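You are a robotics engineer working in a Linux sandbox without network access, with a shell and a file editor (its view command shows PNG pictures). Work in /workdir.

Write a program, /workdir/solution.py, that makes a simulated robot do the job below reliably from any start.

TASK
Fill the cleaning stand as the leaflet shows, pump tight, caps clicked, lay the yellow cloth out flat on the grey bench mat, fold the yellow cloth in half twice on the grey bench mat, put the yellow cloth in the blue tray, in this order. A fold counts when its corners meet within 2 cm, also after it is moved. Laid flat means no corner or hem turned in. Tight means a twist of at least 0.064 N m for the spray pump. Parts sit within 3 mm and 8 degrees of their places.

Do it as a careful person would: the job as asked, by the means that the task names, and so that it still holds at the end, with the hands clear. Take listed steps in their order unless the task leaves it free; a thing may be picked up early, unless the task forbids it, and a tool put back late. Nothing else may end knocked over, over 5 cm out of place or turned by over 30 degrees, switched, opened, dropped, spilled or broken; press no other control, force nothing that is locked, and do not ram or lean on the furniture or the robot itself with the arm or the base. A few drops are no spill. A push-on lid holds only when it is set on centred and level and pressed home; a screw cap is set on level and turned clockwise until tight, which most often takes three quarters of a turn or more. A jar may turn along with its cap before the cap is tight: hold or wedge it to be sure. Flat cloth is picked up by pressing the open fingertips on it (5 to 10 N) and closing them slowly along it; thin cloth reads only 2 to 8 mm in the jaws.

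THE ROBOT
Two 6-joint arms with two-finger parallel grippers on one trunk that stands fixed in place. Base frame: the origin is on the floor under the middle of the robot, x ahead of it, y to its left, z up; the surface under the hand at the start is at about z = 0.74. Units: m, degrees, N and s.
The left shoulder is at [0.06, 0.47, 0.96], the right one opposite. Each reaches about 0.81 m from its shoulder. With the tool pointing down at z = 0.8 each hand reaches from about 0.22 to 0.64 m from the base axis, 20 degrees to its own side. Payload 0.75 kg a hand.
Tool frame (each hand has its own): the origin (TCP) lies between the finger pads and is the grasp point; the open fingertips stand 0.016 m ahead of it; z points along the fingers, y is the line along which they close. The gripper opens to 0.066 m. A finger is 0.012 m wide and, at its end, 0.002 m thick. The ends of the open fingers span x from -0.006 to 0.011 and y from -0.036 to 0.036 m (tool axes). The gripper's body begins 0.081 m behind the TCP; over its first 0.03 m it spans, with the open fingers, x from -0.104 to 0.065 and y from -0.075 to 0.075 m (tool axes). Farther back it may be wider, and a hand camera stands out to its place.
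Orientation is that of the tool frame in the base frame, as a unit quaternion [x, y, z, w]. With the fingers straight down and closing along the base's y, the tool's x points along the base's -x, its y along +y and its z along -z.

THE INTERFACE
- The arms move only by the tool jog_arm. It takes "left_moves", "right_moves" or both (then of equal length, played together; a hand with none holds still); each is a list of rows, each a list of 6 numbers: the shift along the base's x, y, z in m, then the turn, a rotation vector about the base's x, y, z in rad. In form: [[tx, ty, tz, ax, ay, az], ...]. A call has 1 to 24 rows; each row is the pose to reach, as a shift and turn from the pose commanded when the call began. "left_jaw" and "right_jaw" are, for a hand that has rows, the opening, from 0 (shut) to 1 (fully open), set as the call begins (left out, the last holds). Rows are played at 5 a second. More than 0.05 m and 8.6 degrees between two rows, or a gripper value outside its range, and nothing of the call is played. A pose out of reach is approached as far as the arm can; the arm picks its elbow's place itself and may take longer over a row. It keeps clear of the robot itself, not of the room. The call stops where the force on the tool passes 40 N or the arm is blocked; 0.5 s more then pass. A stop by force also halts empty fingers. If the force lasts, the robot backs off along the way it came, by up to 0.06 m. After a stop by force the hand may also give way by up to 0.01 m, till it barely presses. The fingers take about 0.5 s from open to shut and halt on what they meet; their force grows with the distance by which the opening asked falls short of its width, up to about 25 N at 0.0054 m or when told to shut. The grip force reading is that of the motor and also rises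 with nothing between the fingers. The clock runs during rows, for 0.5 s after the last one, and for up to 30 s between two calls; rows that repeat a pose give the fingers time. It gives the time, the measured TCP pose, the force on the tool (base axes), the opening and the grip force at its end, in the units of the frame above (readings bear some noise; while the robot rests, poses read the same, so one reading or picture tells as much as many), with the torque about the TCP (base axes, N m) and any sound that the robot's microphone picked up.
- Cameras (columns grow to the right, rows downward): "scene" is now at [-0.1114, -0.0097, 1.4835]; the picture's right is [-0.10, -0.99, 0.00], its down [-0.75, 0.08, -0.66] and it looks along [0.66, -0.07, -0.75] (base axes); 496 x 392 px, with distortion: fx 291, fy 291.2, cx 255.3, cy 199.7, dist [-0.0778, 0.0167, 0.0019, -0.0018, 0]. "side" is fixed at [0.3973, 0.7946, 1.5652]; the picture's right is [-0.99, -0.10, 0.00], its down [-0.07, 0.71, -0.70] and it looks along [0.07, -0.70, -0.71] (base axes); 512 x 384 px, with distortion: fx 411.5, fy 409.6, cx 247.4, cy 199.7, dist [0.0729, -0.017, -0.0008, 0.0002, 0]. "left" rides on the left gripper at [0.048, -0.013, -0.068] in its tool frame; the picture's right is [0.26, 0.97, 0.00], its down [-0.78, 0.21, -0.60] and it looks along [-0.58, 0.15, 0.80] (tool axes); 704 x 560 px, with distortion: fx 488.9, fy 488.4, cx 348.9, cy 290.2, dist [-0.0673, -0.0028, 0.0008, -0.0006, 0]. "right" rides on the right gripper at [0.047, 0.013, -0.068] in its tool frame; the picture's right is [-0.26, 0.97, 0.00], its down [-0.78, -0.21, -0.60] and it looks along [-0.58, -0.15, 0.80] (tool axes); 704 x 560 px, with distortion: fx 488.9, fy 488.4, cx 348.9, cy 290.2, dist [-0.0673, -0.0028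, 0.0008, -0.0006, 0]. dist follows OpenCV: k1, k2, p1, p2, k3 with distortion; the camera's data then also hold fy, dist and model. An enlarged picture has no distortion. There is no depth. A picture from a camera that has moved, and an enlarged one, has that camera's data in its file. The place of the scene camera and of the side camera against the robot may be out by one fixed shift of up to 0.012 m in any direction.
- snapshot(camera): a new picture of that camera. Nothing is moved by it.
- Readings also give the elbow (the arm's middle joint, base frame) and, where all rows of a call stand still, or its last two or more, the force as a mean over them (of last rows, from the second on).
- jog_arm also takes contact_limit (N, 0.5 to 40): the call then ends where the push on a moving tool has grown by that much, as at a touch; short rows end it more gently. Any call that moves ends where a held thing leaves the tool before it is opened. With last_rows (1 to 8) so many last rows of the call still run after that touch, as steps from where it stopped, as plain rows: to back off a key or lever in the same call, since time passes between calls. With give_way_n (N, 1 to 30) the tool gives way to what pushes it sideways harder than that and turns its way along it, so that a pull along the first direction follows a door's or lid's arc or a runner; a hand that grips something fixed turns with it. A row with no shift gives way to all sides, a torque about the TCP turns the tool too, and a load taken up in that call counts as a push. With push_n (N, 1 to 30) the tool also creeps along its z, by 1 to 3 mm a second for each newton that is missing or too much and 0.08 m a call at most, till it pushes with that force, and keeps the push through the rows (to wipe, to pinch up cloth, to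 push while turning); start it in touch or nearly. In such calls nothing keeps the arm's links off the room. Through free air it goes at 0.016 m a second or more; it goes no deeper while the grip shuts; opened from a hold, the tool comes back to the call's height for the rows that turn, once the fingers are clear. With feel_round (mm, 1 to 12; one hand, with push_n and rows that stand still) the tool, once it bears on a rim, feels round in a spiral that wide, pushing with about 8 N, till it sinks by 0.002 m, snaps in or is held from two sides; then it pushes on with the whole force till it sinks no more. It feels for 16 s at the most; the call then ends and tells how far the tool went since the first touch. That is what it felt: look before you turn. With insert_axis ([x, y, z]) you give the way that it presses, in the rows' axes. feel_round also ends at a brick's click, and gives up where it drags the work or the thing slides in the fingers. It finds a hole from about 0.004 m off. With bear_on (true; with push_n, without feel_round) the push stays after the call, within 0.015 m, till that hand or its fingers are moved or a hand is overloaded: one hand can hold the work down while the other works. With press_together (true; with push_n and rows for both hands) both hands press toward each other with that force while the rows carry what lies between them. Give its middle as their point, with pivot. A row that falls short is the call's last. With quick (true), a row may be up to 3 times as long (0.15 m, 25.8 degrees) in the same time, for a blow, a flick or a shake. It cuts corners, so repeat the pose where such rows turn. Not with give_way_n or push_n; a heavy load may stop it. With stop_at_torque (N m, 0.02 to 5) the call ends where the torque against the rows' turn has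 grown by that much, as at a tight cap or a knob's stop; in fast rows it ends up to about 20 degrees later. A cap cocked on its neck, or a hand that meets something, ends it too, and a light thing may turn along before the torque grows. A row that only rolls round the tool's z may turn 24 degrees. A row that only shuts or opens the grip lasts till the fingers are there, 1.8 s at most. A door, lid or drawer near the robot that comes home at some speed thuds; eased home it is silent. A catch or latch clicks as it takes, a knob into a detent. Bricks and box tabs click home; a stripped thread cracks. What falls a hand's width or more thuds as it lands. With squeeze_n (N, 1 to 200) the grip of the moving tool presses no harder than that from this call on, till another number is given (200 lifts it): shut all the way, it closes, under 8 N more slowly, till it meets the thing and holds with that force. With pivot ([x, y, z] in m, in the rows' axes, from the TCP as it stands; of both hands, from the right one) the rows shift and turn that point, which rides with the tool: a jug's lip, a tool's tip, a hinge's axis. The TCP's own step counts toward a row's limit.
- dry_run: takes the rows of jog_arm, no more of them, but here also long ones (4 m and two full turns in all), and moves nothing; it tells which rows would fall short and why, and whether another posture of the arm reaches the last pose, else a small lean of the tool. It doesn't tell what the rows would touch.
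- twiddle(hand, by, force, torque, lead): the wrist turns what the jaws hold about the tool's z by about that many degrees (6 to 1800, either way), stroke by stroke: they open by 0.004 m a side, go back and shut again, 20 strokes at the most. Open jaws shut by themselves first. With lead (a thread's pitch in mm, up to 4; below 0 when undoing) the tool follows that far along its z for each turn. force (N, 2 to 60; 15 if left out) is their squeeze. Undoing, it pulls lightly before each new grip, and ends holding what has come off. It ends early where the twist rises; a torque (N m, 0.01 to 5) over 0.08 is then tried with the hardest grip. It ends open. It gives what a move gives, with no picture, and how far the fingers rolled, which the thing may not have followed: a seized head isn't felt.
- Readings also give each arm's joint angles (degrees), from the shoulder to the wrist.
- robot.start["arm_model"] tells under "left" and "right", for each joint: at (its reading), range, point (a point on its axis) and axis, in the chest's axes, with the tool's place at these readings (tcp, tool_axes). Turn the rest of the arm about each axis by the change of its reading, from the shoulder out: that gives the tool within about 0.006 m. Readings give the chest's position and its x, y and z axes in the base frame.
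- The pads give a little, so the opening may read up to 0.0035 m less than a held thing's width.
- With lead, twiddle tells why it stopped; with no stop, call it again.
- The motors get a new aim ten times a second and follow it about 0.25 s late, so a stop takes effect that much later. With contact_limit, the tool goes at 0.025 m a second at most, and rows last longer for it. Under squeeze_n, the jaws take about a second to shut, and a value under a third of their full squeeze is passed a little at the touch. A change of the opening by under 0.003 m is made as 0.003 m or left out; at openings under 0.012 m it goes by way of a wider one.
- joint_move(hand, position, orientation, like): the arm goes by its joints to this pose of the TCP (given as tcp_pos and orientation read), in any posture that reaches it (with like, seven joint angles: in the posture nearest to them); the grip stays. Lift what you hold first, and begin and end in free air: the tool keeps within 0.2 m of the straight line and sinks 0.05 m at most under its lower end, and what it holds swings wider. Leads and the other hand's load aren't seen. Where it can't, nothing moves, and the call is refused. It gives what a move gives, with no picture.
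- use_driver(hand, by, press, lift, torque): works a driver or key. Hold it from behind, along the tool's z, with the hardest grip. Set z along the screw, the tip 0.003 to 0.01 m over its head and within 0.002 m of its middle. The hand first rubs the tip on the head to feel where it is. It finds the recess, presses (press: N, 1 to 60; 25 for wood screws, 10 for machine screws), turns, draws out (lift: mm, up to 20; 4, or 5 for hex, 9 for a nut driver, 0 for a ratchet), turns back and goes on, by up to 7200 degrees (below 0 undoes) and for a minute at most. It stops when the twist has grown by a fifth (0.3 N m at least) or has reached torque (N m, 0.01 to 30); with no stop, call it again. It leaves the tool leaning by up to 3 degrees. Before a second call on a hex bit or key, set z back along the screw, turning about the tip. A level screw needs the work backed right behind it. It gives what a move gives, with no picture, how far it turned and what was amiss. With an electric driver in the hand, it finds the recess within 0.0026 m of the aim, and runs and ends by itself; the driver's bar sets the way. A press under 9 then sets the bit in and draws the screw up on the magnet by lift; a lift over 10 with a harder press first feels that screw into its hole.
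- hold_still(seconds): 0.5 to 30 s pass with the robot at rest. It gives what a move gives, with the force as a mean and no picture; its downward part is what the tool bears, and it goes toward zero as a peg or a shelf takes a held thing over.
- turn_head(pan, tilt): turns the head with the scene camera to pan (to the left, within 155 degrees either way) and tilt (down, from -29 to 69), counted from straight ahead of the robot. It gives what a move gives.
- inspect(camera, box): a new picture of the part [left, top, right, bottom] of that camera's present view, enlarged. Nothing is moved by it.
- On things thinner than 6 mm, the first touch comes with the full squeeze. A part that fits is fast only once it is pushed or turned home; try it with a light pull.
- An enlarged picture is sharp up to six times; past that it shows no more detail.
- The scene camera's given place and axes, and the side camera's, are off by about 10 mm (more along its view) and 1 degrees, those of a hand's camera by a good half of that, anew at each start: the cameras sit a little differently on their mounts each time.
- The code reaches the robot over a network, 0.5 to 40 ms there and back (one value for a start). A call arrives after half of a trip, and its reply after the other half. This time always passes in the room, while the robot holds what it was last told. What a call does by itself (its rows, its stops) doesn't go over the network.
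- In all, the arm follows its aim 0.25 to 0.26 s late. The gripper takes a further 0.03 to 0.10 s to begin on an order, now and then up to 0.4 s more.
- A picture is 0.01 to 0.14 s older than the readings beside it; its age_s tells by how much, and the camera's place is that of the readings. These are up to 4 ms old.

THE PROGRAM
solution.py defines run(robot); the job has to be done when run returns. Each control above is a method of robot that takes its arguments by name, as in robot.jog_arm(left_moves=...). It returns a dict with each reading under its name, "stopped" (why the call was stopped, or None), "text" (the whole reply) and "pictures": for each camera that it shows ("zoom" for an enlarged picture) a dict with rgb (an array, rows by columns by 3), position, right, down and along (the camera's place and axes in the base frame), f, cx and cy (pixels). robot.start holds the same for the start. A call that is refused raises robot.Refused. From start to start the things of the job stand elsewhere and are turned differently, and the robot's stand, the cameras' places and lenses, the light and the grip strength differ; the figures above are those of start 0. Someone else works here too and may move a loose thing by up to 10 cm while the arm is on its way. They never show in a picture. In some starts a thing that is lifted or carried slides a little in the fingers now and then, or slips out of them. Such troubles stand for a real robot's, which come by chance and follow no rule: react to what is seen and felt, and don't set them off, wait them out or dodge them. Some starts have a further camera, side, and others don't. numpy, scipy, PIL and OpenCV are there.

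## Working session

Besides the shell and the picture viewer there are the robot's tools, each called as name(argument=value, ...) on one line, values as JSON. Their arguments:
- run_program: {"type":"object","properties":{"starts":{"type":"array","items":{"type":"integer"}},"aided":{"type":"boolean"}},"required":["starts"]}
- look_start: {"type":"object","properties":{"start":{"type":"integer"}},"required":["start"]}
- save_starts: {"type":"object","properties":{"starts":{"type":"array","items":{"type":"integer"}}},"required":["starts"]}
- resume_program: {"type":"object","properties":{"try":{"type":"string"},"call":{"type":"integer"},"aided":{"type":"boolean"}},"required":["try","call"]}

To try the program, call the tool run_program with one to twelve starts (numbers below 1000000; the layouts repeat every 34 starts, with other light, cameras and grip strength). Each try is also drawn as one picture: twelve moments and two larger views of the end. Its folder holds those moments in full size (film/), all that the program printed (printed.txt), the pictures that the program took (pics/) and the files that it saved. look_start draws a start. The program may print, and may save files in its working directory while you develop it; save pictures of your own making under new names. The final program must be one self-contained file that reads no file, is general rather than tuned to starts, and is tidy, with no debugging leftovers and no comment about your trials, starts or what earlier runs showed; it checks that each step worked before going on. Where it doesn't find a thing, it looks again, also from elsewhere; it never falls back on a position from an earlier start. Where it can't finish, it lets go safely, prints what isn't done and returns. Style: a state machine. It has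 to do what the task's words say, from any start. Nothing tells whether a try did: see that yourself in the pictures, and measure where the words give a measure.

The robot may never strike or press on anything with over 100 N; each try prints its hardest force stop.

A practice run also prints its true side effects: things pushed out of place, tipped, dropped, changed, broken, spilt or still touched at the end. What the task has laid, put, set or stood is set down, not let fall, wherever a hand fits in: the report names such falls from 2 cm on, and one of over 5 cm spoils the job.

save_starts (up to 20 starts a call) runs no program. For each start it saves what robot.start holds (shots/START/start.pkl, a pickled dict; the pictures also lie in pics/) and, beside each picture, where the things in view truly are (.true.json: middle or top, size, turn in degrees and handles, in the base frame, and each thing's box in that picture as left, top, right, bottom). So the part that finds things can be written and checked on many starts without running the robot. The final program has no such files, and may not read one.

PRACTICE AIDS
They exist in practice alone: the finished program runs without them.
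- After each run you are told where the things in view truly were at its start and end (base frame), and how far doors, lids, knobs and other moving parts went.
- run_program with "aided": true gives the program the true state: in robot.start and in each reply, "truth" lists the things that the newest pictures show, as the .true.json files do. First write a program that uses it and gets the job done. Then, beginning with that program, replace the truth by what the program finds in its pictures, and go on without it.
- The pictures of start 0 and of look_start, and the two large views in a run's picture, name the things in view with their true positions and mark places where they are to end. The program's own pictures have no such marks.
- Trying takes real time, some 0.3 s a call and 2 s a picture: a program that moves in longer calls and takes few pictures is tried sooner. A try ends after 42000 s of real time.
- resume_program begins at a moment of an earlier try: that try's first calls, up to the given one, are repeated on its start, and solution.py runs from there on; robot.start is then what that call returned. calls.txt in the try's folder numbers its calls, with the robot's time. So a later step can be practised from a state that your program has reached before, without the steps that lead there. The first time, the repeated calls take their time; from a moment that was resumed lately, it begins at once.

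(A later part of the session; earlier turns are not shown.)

```bash
cd /workdir; sed -n 1,300p parts/p85_cloth.py
```

```text
# ---------------------------------------------------------------- holding the cloth

TIP = Pose(FINGERTIP, np.eye(3))
PEEK = Pose([0.028, 0, -0.09], np.eye(3))
# How far a hand with the cloth in it may lean outward from its shoulder and sideways, the least first.
LEANS = sorted(itertools.product(np.arange(-24, 77, 4) * DEG, np.arange(-32, 33, 8) * DEG),
               key=lambda lean: np.hypot(lean[0], 1.5 * lean[1]))
SIDE = {"left": 1, "right": -1}
AHEAD, LEFT = np.eye(3)[:2]
LEAST_GAP, GOOD_GAP = 0.036, 0.06  # between the two arms


def cheapest(planner, options):
    """The plan, without its cost, for the best of the options; the planner raises Trouble where it finds none."""
    plans = []
    for option in options:
        with suppress(Trouble):
            plans.append(planner(*option))
    if not plans:
        raise Trouble("the cloth is out of reach")
    return min(plans, key=lambda plan: plan[0])[1:]


def gap_between(points, others):
    return min(cKDTree(points).query(others, distance_upper_bound=GOOD_GAP)[0].min(), GOOD_GAP)


def patch(corner, first, second):
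    """Points all over the parallelogram that two sides span from a corner."""
    shares = np.linspace(0, 1, 16)
    return (corner + shares[:, None, None] * first + shares[:, None] * second).reshape(-1, 3)


class Pinch:
    """A hold on a hem: one fingertip starts just outside it, the other one a bite inside."""

    def __init__(self, hem, inward, bite, layers=1):
        self.inward, self.bite, self.layers, self.opening = inward, bite, layers, bite + 0.008
        self.spot = at_height(hem + inward * (bite - self.opening / 2), TABLE)
        self.tool, self.yaw, self.pinned = None, 0.0, None
        self.flap, self.beside = bite, 0.0

    def tool_at(self, yaw, tilt):
        """The tool with its open fingertips on the table, the outer one lower by the cloth's thickness."""
        R = tool_down(yaw, tilt)
        R = turn(np.cross(self.closing(R), UP) * (self.layers * LAYER - 0.001) / self.opening) @ R
        return Pose(at_height(self.spot - R @ FINGERTIP, TABLE + fingertip_drop(R, self.opening)), R)

    def closing(self, R):
        """The way from the outer finger to the inner one."""
        return R[:, 1] * np.sign(R[:, 1] @ self.inward)

    def shift(self, shift):
        self.spot, self.tool = self.spot + at_height(shift, 0), self.tool.shifted(at_height(shift, 0))


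class Holder(Mover):
    """Takes hold of the cloth, carries it and lets it go."""

    def __init__(self, bench):
        super().__init__(bench)
        self.holding = []

    def look(self, layers=1):
        """The cloth's whole outline, with the hands out of the way."""
        self.park()
        rough = Outline(self.cell.view("scene"))
        view = self.cell.view("scene", rough.points, 0.04)
        self.bench.mark_cloth([view])
        return Outline(view, layers)

    def tip(self, hand):
        return self.cell.arms[hand].pose * TIP

    def arms_gap(self, poses, width):
        """How far the arms keep from each other, truly or as the robot reckons it from its readings."""
        if len(poses) < 2:
            return np.inf
        read = {hand: forward(hand, inverse(hand, poses[hand]) - self.cell.calibration.offsets(hand)) for hand in HANDS}
        return min(gap_between(*(arm_skin(hand, both[hand], width) for hand in HANDS)) for both in (poses, read))

    def closing_room(self, tool, opening):
        """How far the line along which the fingertips close keeps from the things."""
        return self.bench.room(tool.world(FINGERTIP + np.outer(np.linspace(-0.5, 0.5, 9) * opening, LEFT)), ["cloth"]).min()

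    def ways_to(self, hand, pinch, most_skew, end):
        """Costs, yaws and tool poses for a pinch, the plainest first; end is a place and a turn for the wrist to get to."""
        ways = [(abs(tilt) + abs(skew) * 45 / max(most_skew, 45), bearing(pinch.inward) + (skew + flip) * DEG, tilt * DEG)
                for skew in range(-most_skew, most_skew + 1, 15) for flip in (-90, 90) for tilt in range(-30, 46, 5)]
        for cost, yaw, tilt in sorted(ways):
            tool = pinch.tool_at(yaw, tilt)
            if (all(within_reach(hand, pose, 20 * DEG) for pose in (tool, tool * PEEK))
                    and self.closing_room(tool, pinch.opening) > 0.012):
                first = inverse(hand, tool)[5]
                last = inverse(hand, Pose(end[0], tool_down(yaw + end[1])))[5] if end else first
                if not end or abs(last) < 150 * DEG and abs(last - first) < np.pi:
                    room = self.bench.arm_room(hand, tool, pinch.opening, ["cloth"])
                    if room > 0.001 and self.bench.arm_room(hand, tool * PEEK, JAW_SPAN, ["cloth"]) > 0.008:
                        yield cost + posture_cost(hand, tool) + abs(last) / DEG / 10 + 15 * (room < 0.005), yaw, tool

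    def plan_pinches(self, pinches, most_skew, ends=None):
        """Give the pinches the best tool poses that go together; returns what they cost."""
        ways = [[(*way, arm_skin(hand, way[2], pinch.opening)) for way in itertools.islice(
            self.ways_to(hand, pinch, most_skew, ends and ends[hand]), 8 if len(pinches) == 1 else 60)]
            for hand, pinch in pinches.items()]
        best = np.inf, None
        for choice in sorted(itertools.product(*ways), key=lambda choice: sum(way[0] for way in choice)):
            cost = sum(way[0] for way in choice)
            if cost < best[0] and (len(choice) == 1 or gap_between(choice[0][3], choice[1][3]) > LEAST_GAP):
                gap = min(self.arms_gap({hand: way[2] * back for hand, way in zip(pinches, choice)}, width)
                          for back, width in ((UNTURNED, 0.045), (PEEK, JAW_SPAN)))
                cost += 1.5 * max(GOOD_GAP - gap, 0) / MM
                best = (cost, choice) if gap > LEAST_GAP and cost < best[0] else best
        if not best[1]:
            raise Trouble("the cloth is out of reach")
        for pinch, way in zip(pinches.values(), best[1]):
            pinch.yaw, pinch.tool = way[1:3]
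        return best[0]

    def held_at(self, hand, tip, R):
        """The tool with its fingertips there that leans least from R, within reach and clear of the things."""
        outward = unit(at_height(tip - SHOULDER[hand], 0))
        for out, aside in LEANS:
            pose = Pose(tip, turn(np.cross(outward, UP) * out + outward * aside) @ R) * TIP.inverse()
            roll, pitch = inverse(hand, pose)[3:5]
            if (within_reach(hand, pose, 22 * DEG) and abs(roll) < 70 * DEG and 23 * DEG < pitch < 116 * DEG
                    and self.bench.arm_room(hand, pose, 0.025, ["cloth"]) > 0.003):
                return pose
        raise Trouble(f"the {hand} hand cannot hold the cloth where it has to")

    def shifted_hold(self, hand, shift):
        """The tool with its fingertips shifted from where they are, or as near to that as the arm gets."""
        tip = self.tip(hand).shifted(shift)
        try:
            return self.held_at(hand, tip.p, tip.R)
        except Trouble:
            return pulled_in(hand, tip * TIP.inverse())

    def posed(self, pinches, tips, turning=0.0, upright=True):
        """Tool poses that have the pinched spots at these places, turned by that much; two hands lean apart."""
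        middle = np.mean(list(tips.values()), 0)
        for apart in (12, 24, 36) if upright else (0, 8, 16):
            poses = {hand: self.held_at(hand, tips[hand], turn(np.cross(unit(middle - tips[hand]), UP) * apart * DEG)
                                        @ rot_z(turning) @ (tool_down(pinch.yaw) if upright else pinch.tool.R))
                     for hand, pinch in pinches.items()}
            if self.arms_gap(poses, 0.02) > LEAST_GAP:
                return poses
        raise Trouble("the hands would come too near each other")

    def sweep(self, waypoints, step=0.03):
        """Lead the fingertips straight from one set of tool poses to the next, and check that they keep the cloth."""
        if not waypoints:
            return
        arms = self.cell.arms
        paths = {hand: [arms[hand].pose] for hand in waypoints[0]}
        for poses in waypoints:
            legs = {hand: (path[-1] * TIP, poses[hand] * TIP) for hand, path in paths.items()}
            shares = max((eased(start.offset_to(end), step) for start, end in legs.values()), key=len)
            for hand, (start, end) in legs.items():
                paths[hand] += [start.toward(end, share) * TIP.inverse() for share in shares]
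        self.cell.follow({hand: path[1:] for hand, path in paths.items()})
        note("  swept", [(hand, (arms[hand].pose.p - path[-1].p) * 1e3, arms[hand].width) for hand, path in paths.items()])
        if any(arms[hand].width < 0.0008 for hand in self.holding):
            raise Trouble("the cloth has slipped out of the fingers")

    def peek(self, pinches):
        """Go above the pinches with open fingers; returns the outline that each hand's camera sees."""
        self.park(set(HANDS) - set(pinches))
        self.travel({hand: pinch.tool * PEEK for hand, pinch in pinches.items()}, JAW_SPAN)
        return {hand: Outline(self.cell.view(hand), pinch.layers) for hand, pinch in pinches.items()}

    def take(self, pinches):
        """Press the open fingertips on the cloth, close them along it and lift it a little."""
        cell, arms = self.cell, self.cell.arms
        if min(self.closing_room(pinch.tool, pinch.opening) for pinch in pinches.values()) < 0.008:
            raise Trouble("the fingers would catch more than the cloth")
        above = {z: {hand: pinch.tool.shifted(UP * z * MM) for hand, pinch in pinches.items()} for z in (70, 35, 20, 1)}
        cell.move_both(above[70], 0.03, {hand: pinch.opening for hand, pinch in pinches.items()}, squeeze_n=200)
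        self.sweep([above[20]], 0.02)
        self.sweep([above[1]], 0.008)
        self.press_down(pinches)
        for hand, pinch in pinches.items():
            pinch.pinned = self.tip(hand).p + pinch.closing(arms[hand].pose.R) * arms[hand].width / 2
        self.holding = list(pinches)
        self.close_slowly(pinches)
        note("  pinched", [(hand, (arms[hand].pose.p - pinches[hand].tool.p) * 1e3, arms[hand].width) for hand in pinches])
        self.sweep([above[35]], 0.015)
        for hand in pinches:
            if not arms[hand].anchored:
                cell.anchor(hand, arms[hand].pose.shifted(UP * 0.015))
        probe("taken")

    def press_down(self, pinches):
        """Push harder, a few newtons at a time, till the fingertips are down and sink no more."""
        arms, pressing = self.cell.arms, list(pinches)
        for _ in range(4):
            before = {hand: arms[hand].pose.p[2] for hand in pressing}
            self.cell.play({hand: [arms[hand].aim + arms[hand].pushing(-UP * 4)] for hand in pressing})
            note("  press", [(hand, (arms[hand].pose.p - pinches[hand].tool.p) * 1e3, arms[hand].force) for hand in pressing])
            pressing = [hand for hand in pressing if arms[hand].force[2] < 12
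                        and not before[hand] - 0.0015 < arms[hand].pose.p[2] < pinches[hand].tool.p[2] + 0.002]
            if not pressing:
                break

    def close_slowly(self, pinches):
        for share in (0.65, 0.3, 0):
            self.cell.grip({hand: pinch.opening * share for hand, pinch in pinches.items()}, 1 if share else 2)

    def let_go(self, outward=np.zeros(3)):
        """Open the fingers, ease them off the held hem that way, and open them wide before they rise."""
        hands, self.holding = self.holding, []
        for wider, shift in ((0.024, outward * 0.006 + UP * 0.014), (0.022, UP * 0.055)):
            self.cell.grip({hand: self.cell.arms[hand].width + wider for hand in hands}, 2, squeeze_n=200)
            self.sweep([{hand: self.shifted_hold(hand, shift) for hand in hands}], 0.02)

    def put_down(self):
        """Lower whatever is held of the cloth, and let go of it."""
        hands, self.holding = [hand for hand in self.holding if self.cell.arms[hand].width > 0.0008], []
        if hands:
            self.sweep([{hand: self.shifted_hold(hand, UP * (TABLE + 0.03 - self.tip(hand).p[2])) for hand in hands}])
            self.holding = hands
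            self.let_go()


# ---------------------------------------------------------------- spreading the cloth

BITE, BESIDE = 0.035, 0.016
HANGING, HALF_HEM = CLOTH_SIDE - BITE, 0.13
# The way of a single held corner, from the work place: high enough for the cloth to hang free, then down to its near left.
TRAIL = np.array([[0.15, 0, 0.42], [0.24, -0.12, 0.4], [0.18, -0.05, 0.27], [0.035, 0.125, 0.014]])


def turning_to_square(left, right):
    """How far two corners have to be turned to lie side by side."""
    return wrap(np.pi / 2 - bearing(left.place - right.place))


def laying_line(start, end, hanging):
    """Distances along the table and heights through which a hanging cloth is laid down taut, with a drag at first."""
    slack = max(start - end - hanging - 0.02, 0)
    return [(start, hanging + 0.002), (start - 0.028, hanging - 0.01), (start - slack - 0.06, hanging - 0.04),
            (end + 0.06, 0.06), (end, 0.014)]


class Spreader(Holder):
    """Gets the cloth flat by hanging it from two corners, or by drawing one corner out."""

    def __init__(self, bench):
        super().__init__(bench)
        self.chance = np.random.default_rng(0)
        self.area_when_hung, self.last_held, self.setbacks = 0.0, [], 0

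    def near_edge(self):
        """How near to the robot the cloth may lie on the mat."""
        return max(self.bench.mat_point(0.008, 0)[0], PLATFORM_EDGE[0] + 0.085)

    def crowding(self, points):
        """How much the things crowd a cloth that covers these points."""
        return sum(max(0, 1 - thing.distance(points + UP * 0.01).min() / 0.04) ** 2 for thing in self.bench.others())

    def work_place(self):
        """The middle of the near hem, for a cloth that lies clear of the things and near to both hands."""
        square = patch(-LEFT * CLOTH_SIDE / 2, AHEAD * CLOTH_SIDE, LEFT * CLOTH_SIDE)
        near, tray = self.near_edge(), self.bench.things["tray"].pose.p
        places = [np.array([near + x, tray[1] + y, TABLE]) for x in (0, 0.01) for y in np.arange(0.24, 0.42, 0.005)]
        return min(places, key=lambda place: self.crowding(square + place) + abs(place[1]) - place[0])

    def choices(self, outline, place, stuck):
        """The corners and pairs of corners by which to take the cloth, each with its worth."""
        def trust(corner):
            spent = self.setbacks and any(length(at_height(corner.place - spot, 0)) < 0.07 for spot in self.last_held)
            return (0.1 + 0.9 * corner.quality) * (0.35 if spent else 1)

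        options = [(0.001, (Corner(outline.points, outline.shown, index),)) for index in range(0, len(outline.points), 20)]
        for corner in outline.corners:
            pull = at_height(place + LEFT * 0.13 - corner.place, 0)
            gain = ramp(length(pull), 0.03, 0.1) * (1 - 0.5 * unit(pull) @ corner.inward) / 1.5
            options.append((trust(corner) * (1 + corner.sharpness if stuck else 0.25 * gain + 0.02), (corner,)))
        for pair in itertools.permutations(outline.corners, 2):
            if 0.12 < length(pair[0].place - pair[1].place) < 0.33:
                run = min(outline.run_between(*pair), outline.run_between(*pair[::-1]))
                ease = 1 - 0.15 * abs(turning_to_square(*pair)) - (pair[0].place[0] + pair[1].place[0]) / 2 + place[0]
                options.append((trust(pair[0]) * trust(pair[1]) * ease * (0.1 + np.exp(-((run - CLOTH_SIDE) / 0.07) ** 2)), pair))
        return options

    def open_up(self, outline, boldness):
        """Do the likeliest thing to get the cloth flat; with more boldness, unlikelier things get their turn.

        Corners by which the cloth has hung in vain are trusted less; a cloth that stays small is stuck in itself.
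        """
        self.setbacks = self.setbacks + 1 if outline.area < 1.06 * self.area_when_hung else 0
        stuck = self.setbacks > 0 and outline.area / CLOTH_SIDE ** 2 < (0.62 if self.setbacks < 3 else 0.88)
        self.area_when_hung = 0.0
        place = self.work_place()
        options = [(worth * np.exp(boldness * self.chance.normal()), corners)
                   for worth, corners in self.choices(outline, place, stuck)]
        for worth, corners in sorted(options, key=lambda option: -option[0]):
            try:
                pinches, waypoints = (self.plan_hang(place, *corners) if len(corners) == 2 else
                                      cheapest(self.plan_drag, [(hand, place, *corners, stuck) for hand in HANDS]))
```

```bash
cd /workdir; sed -n 300,570p parts/p85_cloth.py
```

```text
                                      cheapest(self.plan_drag, [(hand, place, *corners, stuck) for hand in HANDS]))
            except Trouble:
                continue
            note("  ACTION", worth, [(c.place[:2], c.quality) for c in corners], "stuck", stuck)
            for (hand, near), corner in zip(self.peek(pinches).items(), corners):
                tip = corner.place + corner.inward * 0.006
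                seen = near.height_on_ray(outline.view.pose.p, tip)
                if seen is None:
                    raise Trouble("the cloth is not where it was")
                pinches[hand].shift(seen - tip)
            self.take(pinches)
            self.sweep(waypoints)
            if len(corners) == 2:
                self.lay_out(pinches, place, turning_to_square(*corners))
                self.area_when_hung = outline.area * (len(self.holding) == 2)
            self.last_held = [self.tip(hand).p - AHEAD * BITE for hand in self.holding]
            self.let_go(-AHEAD)
            return
        raise Trouble("no corner of the cloth is within reach")

    def plan_drag(self, hand, place, corner, stuck):
        """One hand draws a corner to the near left of the work place; a stuck cloth is hung and turned on the way."""
        goal, far = place + TRAIL[-1], place + TRAIL[1] if stuck else corner.place
        turning = wrap(bearing(far - goal) - bearing(corner.inward))
        turning = wrap(2 * turning + np.pi) / 2 if stuck else np.clip(turning, -70 * DEG, 70 * DEG)
        pinches = {hand: Pinch(corner.place, corner.inward, self.chance.uniform(0.02, 0.03) if stuck else 0.044)}
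        cost, spot = self.plan_pinches(pinches, 15 if stuck else 90, {hand: (goal, turning)}), pinches[hand].spot
        if stuck:
            stations = zip([(spot + place + TRAIL[0]) / 2, *(place + TRAIL)], (0, 0.5, 1, 1, 1))
        else:
            rise = 0.03 + 0.12 * ramp(unit(goal - spot) @ corner.inward, 0, 0.7)
            stations = [(spot + (goal - spot) * share + UP * z, share) for share, z in ((0.2, rise), (0.6, rise), (1, 0))]
        return cost, pinches, [self.posed(pinches, {hand: tip}, turning * share) for tip, share in stations]

    def plan_hang(self, place, *pair):
        """Both hands lift a corner each, and bring them side by side over the work place."""
        turning, along = turning_to_square(*pair), unit(pair[0].place - pair[1].place)
        if abs(turning) > 125 * DEG:
            raise Trouble("the arms would cross")
        pinches = {}
        for hand, corner in zip(HANDS, pair):
            hem = corner.edges[np.argmax(corner.edges @ along * -SIDE[hand])]
            inward = np.cross(hem, UP) * np.sign(np.cross(hem, UP) @ corner.inward)
            pinches[hand] = Pinch(corner.place + (corner.inward @ hem) * hem * BESIDE * 1.4, inward, BITE)
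        self.plan_pinches(pinches, 90, {hand: (place + LEFT * SIDE[hand] * 0.135, turning) for hand in HANDS})
        start, gap = (pinches["left"].spot + pinches["right"].spot) / 2, length(pinches["left"].spot - pinches["right"].spot)
        waypoints = []
        for share, z in ((0, 0.12), (0.3, 0.2), (0.65, 0.27), (1, HANGING + 0.055)):
            middle, half = start + (place + AHEAD * 0.15 - start) * share + UP * z, (gap + (0.19 - gap) * share) / 2
            tips = {hand: middle + rot_z(turning * share) @ along * SIDE[hand] * half for hand in HANDS}
            waypoints.append(self.posed(pinches, tips, turning * share))
        self.plan_lay(pinches, place, HALF_HEM, turning)
        return pinches, waypoints

    def level_with(self, pinches, place, half, turning, ahead, z):
        """Tool poses for a hem that hangs square to the work place."""
        return self.posed(pinches, {hand: place + [ahead, SIDE[hand] * half, z] for hand in HANDS}, turning)

    def plan_lay(self, pinches, place, half, turning):
        """The way on which the hanging cloth is laid down toward the robot, from as far ahead as there is room."""
        hem = np.outer(np.linspace(-1, 1, 16) * CLOTH_SIDE / 2, LEFT) + place + UP * 0.01
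        for ahead in np.arange(0.36, 0.265, -0.01):
            if self.bench.room(hem + AHEAD * ahead, ["cloth", "tray"]).min() > 0.008:
                spots = [(ahead, HANGING + 0.03)] + laying_line(ahead, min(BITE, ahead - 0.28), HANGING)
                try:
                    return [self.level_with(pinches, place, half, turning, *spot) for spot in spots]
                except Trouble:
                    continue
        raise Trouble("there is no room to lay the cloth out")

    def half_gap(self):
        return length(self.tip("left").p - self.tip("right").p) / 2

    def pull_taut(self, pinches, place, turning):
        """Take the hands apart till the cloth holds them back; returns whether it did within one side's length."""
        lags = []
        for half in np.arange(0.103, CLOTH_SIDE / 2 + 0.005, 0.007):
            self.sweep([self.level_with(pinches, place, half, turning, 0.15, HANGING + 0.055)])
            lags.append(half - self.half_gap())
            note("  stretch", half * 2e3, self.half_gap() * 2e3)
            if lags[-1] > min(min(lags) + 0.003, 0.006):
                return True
        return False

    def lay_out(self, pinches, place, turning):
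        """Pull the held hem taut and lay the cloth down; corners that prove to be opposite are not laid side by side."""
        taut = self.pull_taut(pinches, place, turning)
        probe("hang")
        if not taut:
            self.cell.grip({"left": 0.04}, 2)
            self.holding = ["right"]
            self.park(["left"])
            self.sweep([self.posed({"right": pinches["right"]}, {"right": tip}, turning) for tip in place + TRAIL])
            return
        try:
            waypoints = self.plan_lay(pinches, place, self.half_gap() - 0.001, turning)
        except Trouble:
            waypoints = self.plan_lay(pinches, place, HALF_HEM, turning)
        note("  lay from", (waypoints[0]["left"] * TIP).p[0] - place[0])
        self.sweep(waypoints[:1], 0.025)
        self.cell.grip(dict.fromkeys(HANDS, 0), 3)
        self.sweep(waypoints[1:], 0.015)
        probe("laid")


# ---------------------------------------------------------------- folding the cloth and putting it away

FLAP_LOSS = {1: 0.002, 2: 0.004}  # by how much the hem lands short of where it was pinched, for so many layers
# The second fold takes more length from the outer layer than from the inner one. The first fold is made a little askew,
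# with its upper layer that far ahead and aside, so that both ends of the strip share the difference.
LEAD, LEAD_ASIDE = 0.007, 0.004
# How far off the lying side may be at each sighting, and the stations after it: how far short of the goal, and above it.
LANDING = ((0.07, [(0.125, 0.09)]), (0.025, [(0.08, 0.05), (0.05, 0.02), (0.028, 0.005)]), (0.014, [(0.012, 0), (0, 0)]))
STACK_BITE = 0.052


def folding_way(ends, layers):
    """The way in which the held side goes to meet these ends: to the right for the first fold, ahead for the second."""
    return np.cross(UP, unit(ends[1] - ends[0])) * (-1 if layers == 1 else 1)


class Folder(Spreader):
    """Folds the flat cloth corner to corner, and lays the folded cloth in the tray."""

    def __init__(self, bench):
        super().__init__(bench)
        self.open_sides = [-LEFT, AHEAD]

    def near_pinches(self, quad, layers, ends=None):
        """Pinches for both hands by the corners of the quad's near side."""
        along = unit(quad[1] - quad[0])
        pinches = {hand: Pinch(corner + along * SIDE[hand] * BESIDE, np.cross(UP, along), BITE, layers)
                   for hand, corner in zip(HANDS, quad)}
        self.plan_pinches(pinches, 15, ends)
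        return pinches

    def strip_places(self):
        """The corners of strips that the first fold may leave, pointing ahead, the handiest first."""
        places, near = [], self.near_edge()
        for y, skew in itertools.product(np.arange(-0.15, 0.05, 0.01), np.arange(-24, 1, 6) * DEG):
            ahead, left = heading(skew) * CLOTH_SIDE, heading(skew + np.pi / 2) * CLOTH_SIDE / 2
            corner = np.array([near + left[0] / 2, y, TABLE]) - left / 2
            cost = self.crowding(patch(corner - 0.25 * left, ahead, 1.3 * left)) + 4 * abs(y + 0.06) + 0.8 * abs(skew)
            places.append((cost, corner + np.array([left, 0 * left, ahead, ahead + left])))
        return [quad for _, quad in sorted(places, key=lambda place: place[0])]

    def half_lay(self, pinches, ends, turning):
        """The way on which a hanging cloth is laid down sideways to its middle, beginning with its hem at these ends."""
        along, half = unit(ends[1] - ends[0]), length(pinches["left"].spot - pinches["right"].spot) / 2
        line = ((-0.045, HANGING + 0.045), (-0.045, HANGING + 0.002), (-0.017, HANGING - 0.01), (0.045, HANGING - 0.04),
                (0.15, 0.118))
        return [self.posed(pinches, {hand: ends.mean(0) + np.cross(UP, along) * back + UP * z - along * SIDE[hand] * half * 0.99
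                                     for hand in HANDS}, turning) for back, z in line]

    def plan_first_fold(self, quad):
        """Pinches on the near hem, the way on which the far half is then laid down sideways, and where it ends."""
        for strip in self.strip_places()[:16]:
            ends, along = strip[1:3], unit(strip[2] - strip[1])
            turning = wrap(bearing(along) - bearing(quad[1] - quad[0]))
            with suppress(Trouble):
                self.plan_second_fold(strip)
                pinches = self.near_pinches(quad, 1, {hand: (end, turning) for hand, end in zip(HANDS, ends)})
                spots = np.array([pinch.spot for pinch in pinches.values()])
                half, above = (spots[0] - spots[1]) / 2, ends.mean(0) - np.cross(UP, along) * 0.045
                rise = [spots.mean(0) + AHEAD * x + UP * z for x, z in ((0.04, 0.13), (0.11, HANGING + 0.03))]
                stations = [(middle, 0) for middle in rise] + [
                    (at_height(rise[1] + (above - rise[1]) * share, TABLE + HANGING + 0.045), share) for share in (1 / 3, 2 / 3)]
                waypoints = [self.posed(pinches, {hand: middle + rot_z(turning * share) @ half * SIDE[hand] * 0.99
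                                                  for hand in HANDS}, turning * share) for middle, share in stations]
                return pinches, waypoints + self.half_lay(pinches, ends, turning), ends
        raise Trouble("there is no room to fold the cloth")

    def plan_second_fold(self, quad):
        """Pinches on the strip's near end, the way on which they draw it nearer, and where its far end then is."""
        pinches = self.near_pinches(quad, 2)
        spots, ahead = np.mean([pinch.spot for pinch in pinches.values()], 0), unit(quad[2:].mean(0) - quad[:2].mean(0))
        shift = ahead * min(0.01, self.near_edge() + 0.01 - spots[0])
        landed, lifted = (self.posed(pinches, {hand: pinch.spot + shift + ahead * x + UP * z for hand, pinch in pinches.items()},
                                     upright=False) for x, z in ((0.18, 0.02), (0, 0.12)))
        return pinches, [lifted], quad[[3, 2]] + shift - ahead * 0.075

    def sight_corner(self, outline, pinch, place, inward):
        """The corner that a pinch belongs to, as the hand's camera sees it; the pinch is moved along with it."""
        (seen,), hems = square_corners([outline], place[None], [inward], 0.025, 0.05)
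        note("  corner", hems, (seen - place) * 1e3)
        if hems < 2:
            raise Trouble("the cloth is not where it was")
        pinch.shift(seen - place)
        return seen

    def sight_ends(self, ends, reach, layers):
        """Where the ends of the side that lies on the table are, as far as the cameras see them."""
        along, way, outlines = unit(ends[1] - ends[0]), folding_way(ends, layers), []
        for view in [self.cell.view("scene", ends, 0.08)] + [self.cell.view(hand) for hand in HANDS]:
            with suppress(Trouble):
                outlines.append(Outline(view, layers))
        seen, hems = square_corners(outlines, ends, [unit(along * side - way) for side in (1, -1)], reach, 0.04)
        note("  ends", hems, (seen - ends)[:, :2] * 1e3)
        probe("ends", seen)
        return seen

    def take_corners(self, quad, pinches):
        """Take the near side, and note how far from its corners each hand holds it; returns the side's length."""
        along, inward = unit(quad[1] - quad[0]), pinches["left"].inward
        corners = [self.sight_corner(near, pinches[hand], corner, unit(inward + along * SIDE[hand]))
                   for (hand, near), corner in zip(self.peek(pinches).items(), quad)]
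        probe("corners", corners)
        self.take(pinches)
        for pinch, corner in zip(pinches.values(), corners):
            pinch.flap, pinch.beside = (pinch.pinned - corner) @ inward, (pinch.pinned - corner) @ along
        note("  flaps", {h: (p.flap * 1e3, p.beside * 1e3, self.cell.arms[h].width * 1e3) for h, p in pinches.items()})
        return length(corners[1] - corners[0])

    def short_of(self, pinches, ends, back, rise):
        """Tool poses that far short of those from which the held corners drop onto the ends, and that much higher."""
        layers, along = pinches["left"].layers, unit(ends[1] - ends[0])
        way, tips = folding_way(ends, layers), {}
        for (hand, pinch), end in zip(pinches.items(), ends):
            lead = (along * LEAD + way * SIDE[hand] * LEAD_ASIDE) * (layers == 1)
            tip = end + lead + along * pinch.beside - way * (pinch.flap - FLAP_LOSS[layers] + back)
            tips[hand] = at_height(tip, TABLE + 0.021 + 2 * layers * LAYER + rise)
        turning = wrap(bearing(np.cross(UP, along)) - bearing(pinches["left"].inward))
        return self.posed(pinches, tips, turning, upright=layers == 1)

    def fold(self, quad, pinches, waypoints, ends):
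        """Take the near side along the waypoints, then draw it over the lying half till the corners meet."""
        layers = pinches["left"].layers
        note("  FOLD", layers, ends)
        width = self.take_corners(quad, pinches)
        self.sweep(waypoints[:-4], 0.025)
        self.sweep(waypoints[-4:], 0.015)
        for reach, stations in LANDING:
            ends = self.sight_ends(ends, reach, layers)
            if layers == 2:
                ends[0] = ends[1] + unit(ends[0] - ends[1]) * width
            self.sweep([self.short_of(pinches, ends, *station) for station in stations], 0.013)
        probe("folded", (pinches, ends))
        self.open_sides[layers - 1] = folding_way(ends, layers)
        self.let_go(self.open_sides[layers - 1])
        probe("released")

    def stow(self, outline):
        """Lift the folded cloth by its four corners and lay it down along the tray's diagonal."""
        quad, tray = outline.quad(), self.bench.things["tray"].pose
        corner = quad[(quad @ sum(self.open_sides)).argmax()]
        inward, diagonal = unit(quad.mean(0) - corner), 2 * length(quad.mean(0) - corner)
        way = max((tray.R @ heading(angle * DEG) for angle in range(45, 360, 90)), key=lambda way: -way @ inward)
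        turning = wrap(bearing(-way) - bearing(inward))
        pinch = Pinch(corner, inward, STACK_BITE, 4)
        pinches, hanging = {"right": pinch}, diagonal - STACK_BITE
        self.plan_pinches(pinches, 15, {"right": (tray.p, turning)})
        waypoints = [self.posed(pinches, {"right": pinch.spot + inward * 0.03 + UP * (hanging + 0.05)})]
        line = [(0.125, hanging + 0.04)] + laying_line(0.125, STACK_BITE - 0.01 - diagonal / 2, hanging)
        waypoints += [self.posed(pinches, {"right": tray.p - way * back + UP * (z + 0.016)}, turning) for back, z in line]
        self.sight_corner(self.peek(pinches)["right"], pinch, corner, inward)
        self.take(pinches)
        self.sweep(waypoints[:1], 0.015)
        probe("stack up")
        self.sweep(waypoints[1:2], 0.02)
        self.sweep(waypoints[2:], 0.012)
        probe("stack down")
        self.let_go(way)
        probe("released")
        self.open_sides = [rot_z(turning) @ side for side in self.open_sides]
```

```bash
cd /workdir; ls runs/017_start141; ls runs/017_start141/img | tr '\n' ' ' | cut -c1-600; echo; grep -n "" runs/017_start141/notes.txt | sed -n 20,75p | cut -c1-220; cat dev/e9.py; cat dev/e_probe.py
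```

```text
cal.pkl
calls.txt
events.pkl
film
film.png
img
log.pkl
notes.txt
pics
printed.txt
solution.py
state
0004.png 0005.png 0006.png 0008.png 0009.png 0011.png 0012.png 0014.png 0015.png 0017.png 0018.png 0020.png 0021.png 0023.png 0024.png 0025.png 0027.png 0032.png 0033.png 0038.png 0039.png 0041.png 0046.png 0047.png 0052.png 0053.png 0055.png 0059.png 0061.png 0063.png 0065.png 0067.png 0069.png 0071.png 0073.png 0075.png 0079.png 0080.png 0084.png 0088.png 0090.png 0092.png 0094.png 0096.png 0098.png 0100.png 0102.png 0104.png 0108.png 0109.png 0115.png 0116.png 0117.png 0118.png 0119.png 0120.png 0121.png 0122.png 0123.png 0124.png 0125.png 0126.png 0127.png 0128.png 0129.png 0130.png 0131.p

20:[43 59s]   width 21.1 22.4
21:[44 60s] STATE mount spray pump
22:[47 65s]   base 0.8896551724137931
23:[47 65s]   sight 0.8333333333333334 0.9030612244897959 [-0.19  0.    0.05] [ 0.4  -0.2   0.33]
24:[47 65s]   in hand 0.902834008097166 [-0.26 -0.17  3.5 ] 2.3735558613112597
25:[47 65s]   ranged [0.78 0.81] [-0.15  0.22 -0.04]
26:[48 67s]   caught [-0.81  0.62 -2.02]
27:[49 70s]   in [ 0.2   0.03 -0.64]
28:[53 72s]   mounted spray pump 0.8691275167785235 [-0.09 -0.47 -0.33] 0.40945403460805735
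29:[53 72s]   TRUE spray pump ([0.549, 0.307, 0.809], 0, 69.0, [0.765, 0.853]) ([0.549, 0.307, 0.786], 0, -62.0, [0.745, 0.827])
30:[53 72s] STATE choose spray pump
31:[53 72s] STATE tighten spray pump
32:[55 76s]   hover spray pump 0.8441558441558441 [-0.7   0.93 -0.59]
33:[56 77s]   at [ 0.39 -0.13  2.4 ]
34:[57 79s]   width 21.1 22.4
35:[58 80s]   twisted 5 0.07 [-0.47  1.31 -4.31] [-10.7   4.    3.7] 0.0211
36:[59 80s]   TRUE twist Tz 0.07 lag 0.54 pump 38.0 bottle -64.0 rel 102.0 z 0.809 0.786 tilt 0 0
37:[60 82s]   twisted 10 0.04 [-2.01  1.54 -3.61] [-10.4   3.7   0.9] 0.0215
38:[61 82s]   TRUE twist Tz 0.06 lag 0.31 pump -2.0 bottle -67.0 rel 65.0 z 0.809 0.786 tilt 2 2
39:[62 83s]   twisted 15 0.11 [-3.53  2.12 -3.65] [-4.2 -0.3 -0.2] 0.0217
40:[63 83s]   TRUE twist Tz 0.11 lag 0.34 pump -44.0 bottle -65.0 rel 21.0 z 0.809 0.787 tilt 4 4
41:[64 85s]   twisted 20 0.12 [ 0.86  4.07 -4.26] [-1.  -3.3  3.2] 0.0217
42:[65 85s]   TRUE twist Tz 0.12 lag 0.63 pump -84.0 bottle -61.0 rel -23.0 z 0.809 0.787 tilt 4 4
43:[66 87s]   twisted 25 0.02 [ 5.67  1.78 -4.92] [-7.4 -1.   4.7] 0.0217
44:[67 87s]   TRUE twist Tz 0.02 lag 0.18 pump -123.0 bottle -60.0 rel -63.0 z 0.808 0.787 tilt 5 5
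45:[68 88s]   twisted 30 0.06 [ 6.52 -2.75 -7.8 ] [ 8.5 -4.3 11.3] 0.0216
46:[69 88s]   TRUE twist Tz 0.05 lag 0.47 pump -162.0 bottle -61.0 rel -101.0 z 0.808 0.787 tilt 5 5
47:[70 90s]   twisted 35 0.10 [ 4.53 -4.02 -7.71] [12.  -3.7 -2. ] 0.0217
48:[71 90s]   TRUE twist Tz 0.1 lag 0.47 pump 161.0 bottle -62.0 rel -137.0 z 0.808 0.787 tilt 5 5
49:[72 91s]   twisted 40 0.04 [ 1.53 -4.94 -7.25] [12.9 -2.9 -5.8] 0.0217
50:[73 91s]   TRUE twist Tz 0.05 lag 0.66 pump 121.0 bottle -63.0 rel -176.0 z 0.808 0.787 tilt 4 4
51:[74 92s]   twisted 42 0.00 [-1.57 -4.62 -7.31] [17.5 -2.8 -4.8] 0.0217
52:[75 92s]   TRUE twist Tz 0.01 lag 0.60 pump 106.0 bottle -67.0 rel 173.0 z 0.807 0.787 tilt 4 4
53:[80 96s]   mounted spray pump 0.777027027027027 [-0.14 -0.21 -2.86] 0.5952505905899534
54:[80 96s]   screwed False 2.861655026668797
55:[80 96s]   TRUE spray pump ([0.549, 0.307, 0.806], 0, 103.0, [0.762, 0.85]) ([0.549, 0.307, 0.786], 0, -70.0, [0.745, 0.827])
56:[80 96s] STATE choose spray pump
57:[80 96s] STATE tighten spray pump
58:[84 108s]   hover spray pump 0.8496732026143791 [-1.1   0.12 -0.8 ]
59:[85 110s]   at [-0.12  1.57 -2.2 ]
60:[86 112s]   width 21.3 22.4
61:[87 114s]   twisted 5 0.08 [-4.38 -0.02  2.06] [-8.9  4.7  2.8] 0.0217
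62:[88 114s]   TRUE twist Tz 0.11 lag 0.45 pump 72.0 bottle -70.0 rel 142.0 z 0.808 0.788 tilt 4 4
63:[89 115s]   twisted 10 0.09 [-4.36  1.4   2.08] [-2.8  1.4 -1.2] 0.0217
64:[90 115s]   TRUE twist Tz 0.11 lag 0.49 pump 30.0 bottle -69.0 rel 99.0 z 0.808 0.788 tilt 4 4
65:[91 117s]   twisted 15 0.04 [-3.84  1.77  1.49] [-11.1   0.9  -0.8] 0.0217
66:[92 117s]   TRUE twist Tz 0.04 lag 0.24 pump -12.0 bottle -68.0 rel 56.0 z 0.807 0.788 tilt 4 4
67:[93 118s]   twisted 20 0.11 [0.97 3.72 0.51] [-7.2 -1.5  3.8] 0.0216
68:[94 118s]   TRUE twist Tz 0.11 lag 0.52 pump -51.0 bottle -67.0 rel 16.0 z 0.806 0.787 tilt 3 3
69:[95 120s]   twisted 25 0.04 [ 5.85  0.45 -1.  ] [ 5.9 -5.4 11.4] 0.0217
70:[96 120s]   TRUE twist Tz 0.04 lag 0.66 pump -91.0 bottle -68.0 rel -23.0 z 0.806 0.787 tilt 4 4
71:[97 122s]   twisted 30 0.02 [ 5.46 -1.97 -4.85] [-0.3 -1.9  9.5] 0.0217
72:[98 122s]   TRUE twist Tz 0.02 lag 0.28 pump -131.0 bottle -68.0 rel -63.0 z 0.805 0.787 tilt 4 4
73:[99 124s]   twisted 35 0.11 [ 3.64 -2.85 -4.93] [ 2.1 -0.1 -6.8] 0.0217
74:[100 124s]   TRUE twist Tz 0.1 lag 0.56 pump -169.0 bottle -68.0 rel -101.0 z 0.805 0.787 tilt 4 4
75:[101 125s]   twisted 40 0.01 [ 1.11 -2.52 -4.83] [ 4.4  0.6 -7.5] 0.0217
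exec(open('/workdir/dev/e_common.py').read())
exec(open('/workdir/dev/e_probe.py').read())
def exp(robot):
    global JOB
    JOB=Job(robot)
    may=JOB.may_try; JOB.may_try=lambda a,n=None: may(a,n) and (TAP.t<650 or a in('fold','stow') and TAP.t<800)
    JOB.run()
def cloth_truth(tag):
    t=TAP.truth.get('yellow cloth')
    if not t: return
    C=np.array(t['own_corners']); D=length(C[:,None]-C[None])
    note('  TRUE',tag,'open',t['lies_open'],'top',t['top_z'],(C*1e3).ravel().round().astype(int),'d01 12 23 30 02 13',(D[[0,1,2,3,0,1],[1,2,3,0,2,3]]*1e3).round().astype(int))
def probe(tag,name=None):
    c,b=JOB.cell,JOB.bench
    if tag=='survey':
        v=c.calibration.values; pickle.dump(v,open('cal.pkl','wb')); save(b)
        note('  found',[(n[-6:],((t.point(t.shape.height/2)-TAP.truth[n]['centre'])*1e3).round(1).tolist()) for n,t in b.things.items() if n in TAP.truth and n in PARTS],'missing',set(PARTS)-set(b.things))
    elif tag=='twist':
        T=TAP.last['left_wrist_torque']; a=c.arms['left']; lag=(a.aim-a.q)[5]/DEG
        c.view('scene',b.things['spray bottle'].point(0.06),0.07); p,bo=TAP.truth.get('spray pump'),TAP.truth.get('spray bottle')
        if p and bo: note('  TRUE twist Tz',T[2],'lag %.2f'%lag,'pump',p['yaw'],'bottle',bo['yaw'],'rel',(p['yaw']-bo['yaw']+180)%360-180,'z',p['centre'][2],bo['centre'][2],'tilt',p['tilt'],bo['tilt'])
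    elif tag=='mounted':
        save(b)
        if TAP.truth: note('  TRUE',name,tru(name),tru(MOUNTS[name][0]))
    else:
        F=JOB.folder; ev=dict(tag=tag,n=TAP.n,folds=JOB.folds_made,tips={h:(F.tip(h).p,F.tip(h).R) for h in HANDS},w={h:a.width for h,a in c.arms.items()})
        if tag=='folded': ev.update(ends=name[1],flap={h:(p.flap,p.beside) for h,p in name[0].items()})
        elif name is not None: ev['data']=np.array(name)
        if tag=='judge': save(b)
        elif tag=='released':
            for h in HANDS:
                if length(c.arms[h].pose.p-PARKED[h].p)>0.05: c.view(h)
        elif tag in ('folded','stack up','stack down','hang') and TAP.truth:
            tips=[a.pose.p for h,a in c.arms.items() if h in F.holding]
            pts=np.array(tips+[np.array(p) for p in TAP.truth['yellow cloth']['own_corners']]+[at_height(p,TABLE) for p in tips])
            c.view('scene',pts,0.05)
        t=TAP.truth.get('yellow cloth') if TAP.truth else None
        if t: ev['C']=np.array(t['own_corners'])
        if tag in ('judge','laid','hang','stack up','stack down'): cloth_truth(tag)
        pickle.dump(ev,open('events.pkl','ab'))
```

```bash
cd /workdir; cat dev/dv.py; cat dev/mk.py; cat dev/t_hist.py; cat dev/t_acts.py; ls dev
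```

```text
"""offline helpers: views from a run's log"""
import build,pickle,cv2,numpy as np
from harness import read_log
from mont import mont
sol=build.load(); globals().update({k:v for k,v in sol.__dict__.items() if not k.startswith('__')})
class Run:
    def __init__(s,name,cal=None):
        s.dir='/workdir/runs/'+name; s.L=read_log(s.dir); s.cal=Calibration(); s.cal.values=pickle.load(open(cal or s.dir+'/cal.pkl','rb'))
        s.q=[]; q={}; s.T=[]; T={}; s.w=[]; w={}
        for n,e in s.L:
            for h in HANDS:
                if h+'_tcp_pos' in e: q[h]=read_joints(h,e); w[h]=e[h+'_grip_width']
            for t in e.get('truth',[]): T[t['name']]=t
            s.q.append(dict(q)); s.T.append(dict(T)); s.w.append(dict(w))
    def tool(s,n,h): return forward(h,s.q[n][h]+s.cal.offsets(h))
    def view(s,n):
        e=s.L[n][1]; cam=e['args']['camera']; p=dict(list(e['pics'].values())[0]); p['rgb']=np.ascontiguousarray(cv2.imread(s.dir+'/img/%04d.png'%n)[...,::-1])
        bs=given_pose(p) if cam=='scene' else s.q[n][cam]; return View(p,cam,bs,s.cal.camera_pose(cam,bs))
    def shots(s): return [n for n,(name,e) in enumerate(s.L) if name in('snapshot','inspect')]
def draw(im,v,pts,col=(0,0,255),closed=False,k=1):
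    cv2.polylines(im,[np.rint(((v.project(np.asarray(pts))+0.5)*k-0.5)*16).astype(np.int32)],closed,col,1,cv2.LINE_AA,4)
def bgr(v,k=1,g=1):
    im=np.ascontiguousarray((255*(v.rgb[...,::-1]/255)**g).astype(np.uint8)); return im if k==1 else cv2.resize(im,None,fx=k,fy=k,interpolation=cv2.INTER_CUBIC)
def masked(R,n):
    v=R.view(n); P=[]
    for h in HANDS:
        p=arm_pieces(h,R.q[n][h]+R.cal.offsets(h),R.w[n][h]); P+=p[:6] if h==v.camera else p
    hide_pieces(v,P); return v
def dots(im,v,th,col=(0,0,255),k=1,others=()):
    for p in (v.project(th.edges(v,others)[0])+0.5)*k-0.5: cv2.circle(im,tuple(np.rint(p*16).astype(int)),10,col,-1,cv2.LINE_AA,4)

def shape_of(n): return PARTS[n].shape if n in PARTS else FIXTURES[n][0] if n in FIXTURES else POST if n=='post' else LEAFLET
def restored(f):
    b=Bench(None); d=pickle.load(open(f,'rb')); b.things={n:Thing(shape_of(n),Pose(*v)) for n,v in d['things'].items()}; b.mounted=d['mounted']; b.mat=d['mat']; b.heap=d['heap']; return b
"""mk.py exp.py -> solution.py = parts + experiment (which defines exp(robot))"""
import sys,build
src=build.source().replace('def run(robot)','def run_job(robot)')
src+='\n\nimport sys,traceback,pickle,time\nsys.path.insert(0,"/workdir/dev")\nfrom harness import Tap\ncv2.setNumThreads(1)\n'+open(sys.argv[1]).read()+'''
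def run(robot):
    global note,TAP
    TAP=Tap(robot); note=TAP.note
    try: exp(TAP)
    except Exception: note(traceback.format_exc())
    TAP.end()
'''
open('/workdir/solution.py','w').write(src); compile(src,'solution.py','exec')
"""compact cloth history: t_hist.py RUN [starts]"""
import sys,re,glob
from harness import read_log
import numpy as np
for d in sorted(glob.glob(f'/workdir/runs/{sys.argv[1]}_start*')):
    if len(sys.argv)>2 and d.split('start')[-1] not in sys.argv[2:]: continue
    L=open(d+'/notes.txt').read().replace('\n ',' ').split('\n'); out=[]
    for l in L:
        m=re.match(r'\[(\d+) (\d+)s\] *(.*)',l)
        if not m: continue
        n,t,x=m.groups(); x=x.replace('np.float64','').replace('array','')
        if x.startswith('TRUE judge'): out.append('\n %s J%s'%(n,x.split()[3]) if 0 else '|%s J%s'%(n,x.split()[3]))
        elif x.startswith('SHAPE'): out.append('/'+re.search(r'area (\S+)',x).group(1)[1:4])
        elif x.startswith('ACTION'): out.append(' '+('P' if x.count('[')>2 else 'S' if 'True' in x else 'D'))
        elif x.startswith('Trouble'): out.append(' !'+x.split(': ')[-1][4:26])
        elif x.startswith('FOLD'): out.append(' F'+x.split()[1])
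        elif x.startswith('STATE stow'): out.append(' stow')
        elif x.startswith('no plan'): out.append(' noplan')
        elif x.startswith('The job') or x.startswith('Not done') or x.startswith('Traceback'): out.append(' '+x[:30]+' %ss'%t)
    P=None; mv=[]
    for k,(n,e) in enumerate(read_log(d)):
        for t in e.get('truth',[]):
            if t['name']=='blue tray':
                c=np.array(t['centre'])
                if P is not None and np.linalg.norm(c-P)>0.004: mv.append('%d:%d'%(k,np.linalg.norm(c-P)*1e3)); P=c
                if P is None: P=c
    print(d.split('start')[-1],''.join(out),'TRAY',mv if mv else '')
"""montage of judge pictures with the chosen corners: t_acts.py RUN start[:n,n..] ..."""
import sys,re
from dv import *
ims=[];lab=[]
for a in sys.argv[2:]:
    s,_,ns=a.partition(':'); R=Run(f'{sys.argv[1]}_start{s}'); L=open(R.dir+'/notes.txt').read().replace('\n ',' ').split('\n')
    J=[int(re.match(r'\[(\d+)',l).group(1)) for l in L if 'TRUE judge' in l]
    for n in (map(int,ns.split(',')) if ns else J):
        v=R.view(n); k=0.0014; g=np.stack(np.meshgrid(0.30-np.arange(440)*k,0.70-np.arange(380)*k),-1)[...,::-1]; P=np.concatenate([g,np.full(g.shape[:2]+(1,),0.744)],-1)
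        w=R.view(n-1); im=sample(bgr(w),w.project(P)); px=v.project(P); ok=v.shows(px); im[ok]=sample(bgr(v),px)[ok]
        pt=lambda p:(int((0.30-p[1])/k),int((0.70-p[0])/k))
        for i,c in enumerate(R.T[n]['yellow cloth']['own_corners']): cv2.putText(im,str(i),(pt(c)[0]-4,pt(c)[1]+4),0,0.45,(255,0,0),1)
        for l in L:
            if l.startswith('[%d '%n) and 'ACTION' in l:
                for x,y in re.findall(r'\[ *([-\d.]+) *, *([-\d.]+) *\]',l): cv2.circle(im,pt((float(x),float(y))),9,(0,0,255),1)
        ims.append(im); lab.append(f'{s}:{n}')
cv2.imwrite('/tmp/m.png',mont(ims,min(6,len(ims)),270,lab))
__pycache__
build.py
dv.py
e1.py
e10.py
e2.py
e3.py
e4.py
e5.py
e6.py
e7.py
e8.py
e9.py
e_cloth.py
e_common.py
e_probe.py
ed.py
fit1.py
fit2.py
harness.py
kin.py
lib0.py
mk.py
mock.py
mock2.py
mock3.py
mont.py
pics.sh
replay.py
sfm.py
t_a.py
t_acc.py
t_acts.py
t_bite.py
t_cal.py
t_caught.py
t_cl.py
t_cl0.py
t_cl1.py
t_col.py
t_cor.py
t_cplan.py
t_crease.py
t_design.py
t_det.py
t_dump.py
t_ev.py
t_exp.py
t_f.py
t_f2.py
t_fing.py
t_fing2.py
t_fit.py
t_fit2.py
t_fit3.py
t_fit4.py
t_fit5.py
t_grip.py
t_hem.py
t_hem2.py
t_hist.py
t_inc.py
t_ins.py
t_judge.py
t_k.py
t_land.py
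t_lay.py
t_lf.py
t_log.py
t_moved.py
t_oor.py
t_out.py
t_p2.py
t_p3.py
t_pk.py
t_plan.py
t_prof.py
t_prof2.py
t_prof3.py
t_prof4.py
t_q.py
t_r8.py
t_seq.py
t_sp.py
t_sq.py
t_stroke.py
t_surv.py
t_tau.py
t_tr.py
t_tr2.py
t_tray.py
t_tw.py
t_tw2.py
t_tz.py
t_view.py
t_x.py
t_y.py
t_z.py
tab.py
```

```bash
cd /workdir; sed -n 76,92p runs/017_start141/notes.txt | cut -c1-220; cd dev; cat > /tmp/a.py <<'E'
from dv import *
R=Run('017_start141')
for n in range(100,116):
    name,e=R.L[n]; a=e['args']; t=R.tool(n,'left'); T=R.T[n]
    print(n,name,len(a.get('left_moves',[])),a.get('left_jaw'),e.get('stopped'),(t.p*1e3).round(),(t.R[:,2]).round(2),'w',R.w[n]['left'],'F',e.get('left_contact_force'),T['spray bottle']['centre'],T['spray bottle']['tilt'],T['spray pump']['centre'],T['spray pump']['yaw'], [l for l in e.get('text','').split('\n') if 'heard' in l or 'sound' in l])
ims=[cv2.imread(R.dir+'/img/%04d.png'%n) for n in (100,102,104,108,109,115)]
cv2.imwrite('/tmp/m.png',mont(ims,3,480,list(map(str,(100,102,104,108,109,115)))))
E
PYTHONPATH=. python3 /tmp/a.py
```

```text
[102 125s]   TRUE twist Tz 0.02 lag 0.36 pump 151.0 bottle -71.0 rel -138.0 z 0.805 0.787 tilt 3 3
[103 126s]   twisted 42 0.00 [ 0.2  -2.77 -4.09] [11.3  0.9 -6.8] 0.0217
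[104 126s]   TRUE twist Tz 0.02 lag 0.52 pump 135.0 bottle -87.0 rel -138.0 z 0.806 0.788 tilt 3 3
[109 130s]   mounted spray pump 0.17785234899328858 [-0.    0.22 -2.61] 0.27185313413163026
[109 130s] Trouble in tighten: the spray pump is not in its place.
[109 130s] STATE recover spray pump
[118 141s]   on seat spray pump 0.24342105263157895 0.33333334
[118 141s] STATE choose spray pump
[118 141s] STATE fetch spray pump
[118 141s] Trouble in fetch: no grip on the spray pump is within reach.
[118 141s] STATE recover spray pump
[121 141s] STATE choose spray pump
[121 141s] STATE fetch spray pump
[121 141s] Trouble in fetch: no grip on the spray pump is within reach.
[121 141s] STATE recover spray pump
[124 141s] STATE choose spray pump
[124 141s] STATE fetch spray pumpTraceback (most recent call last):
  File "/tmp/a.py", line 1, in <module>
    from dv import *
  File "/workdir/dev/dv.py", line 2, in <module>
    import build,pickle,cv2,numpy as np
ModuleNotFoundError: No module named 'cv2'
```

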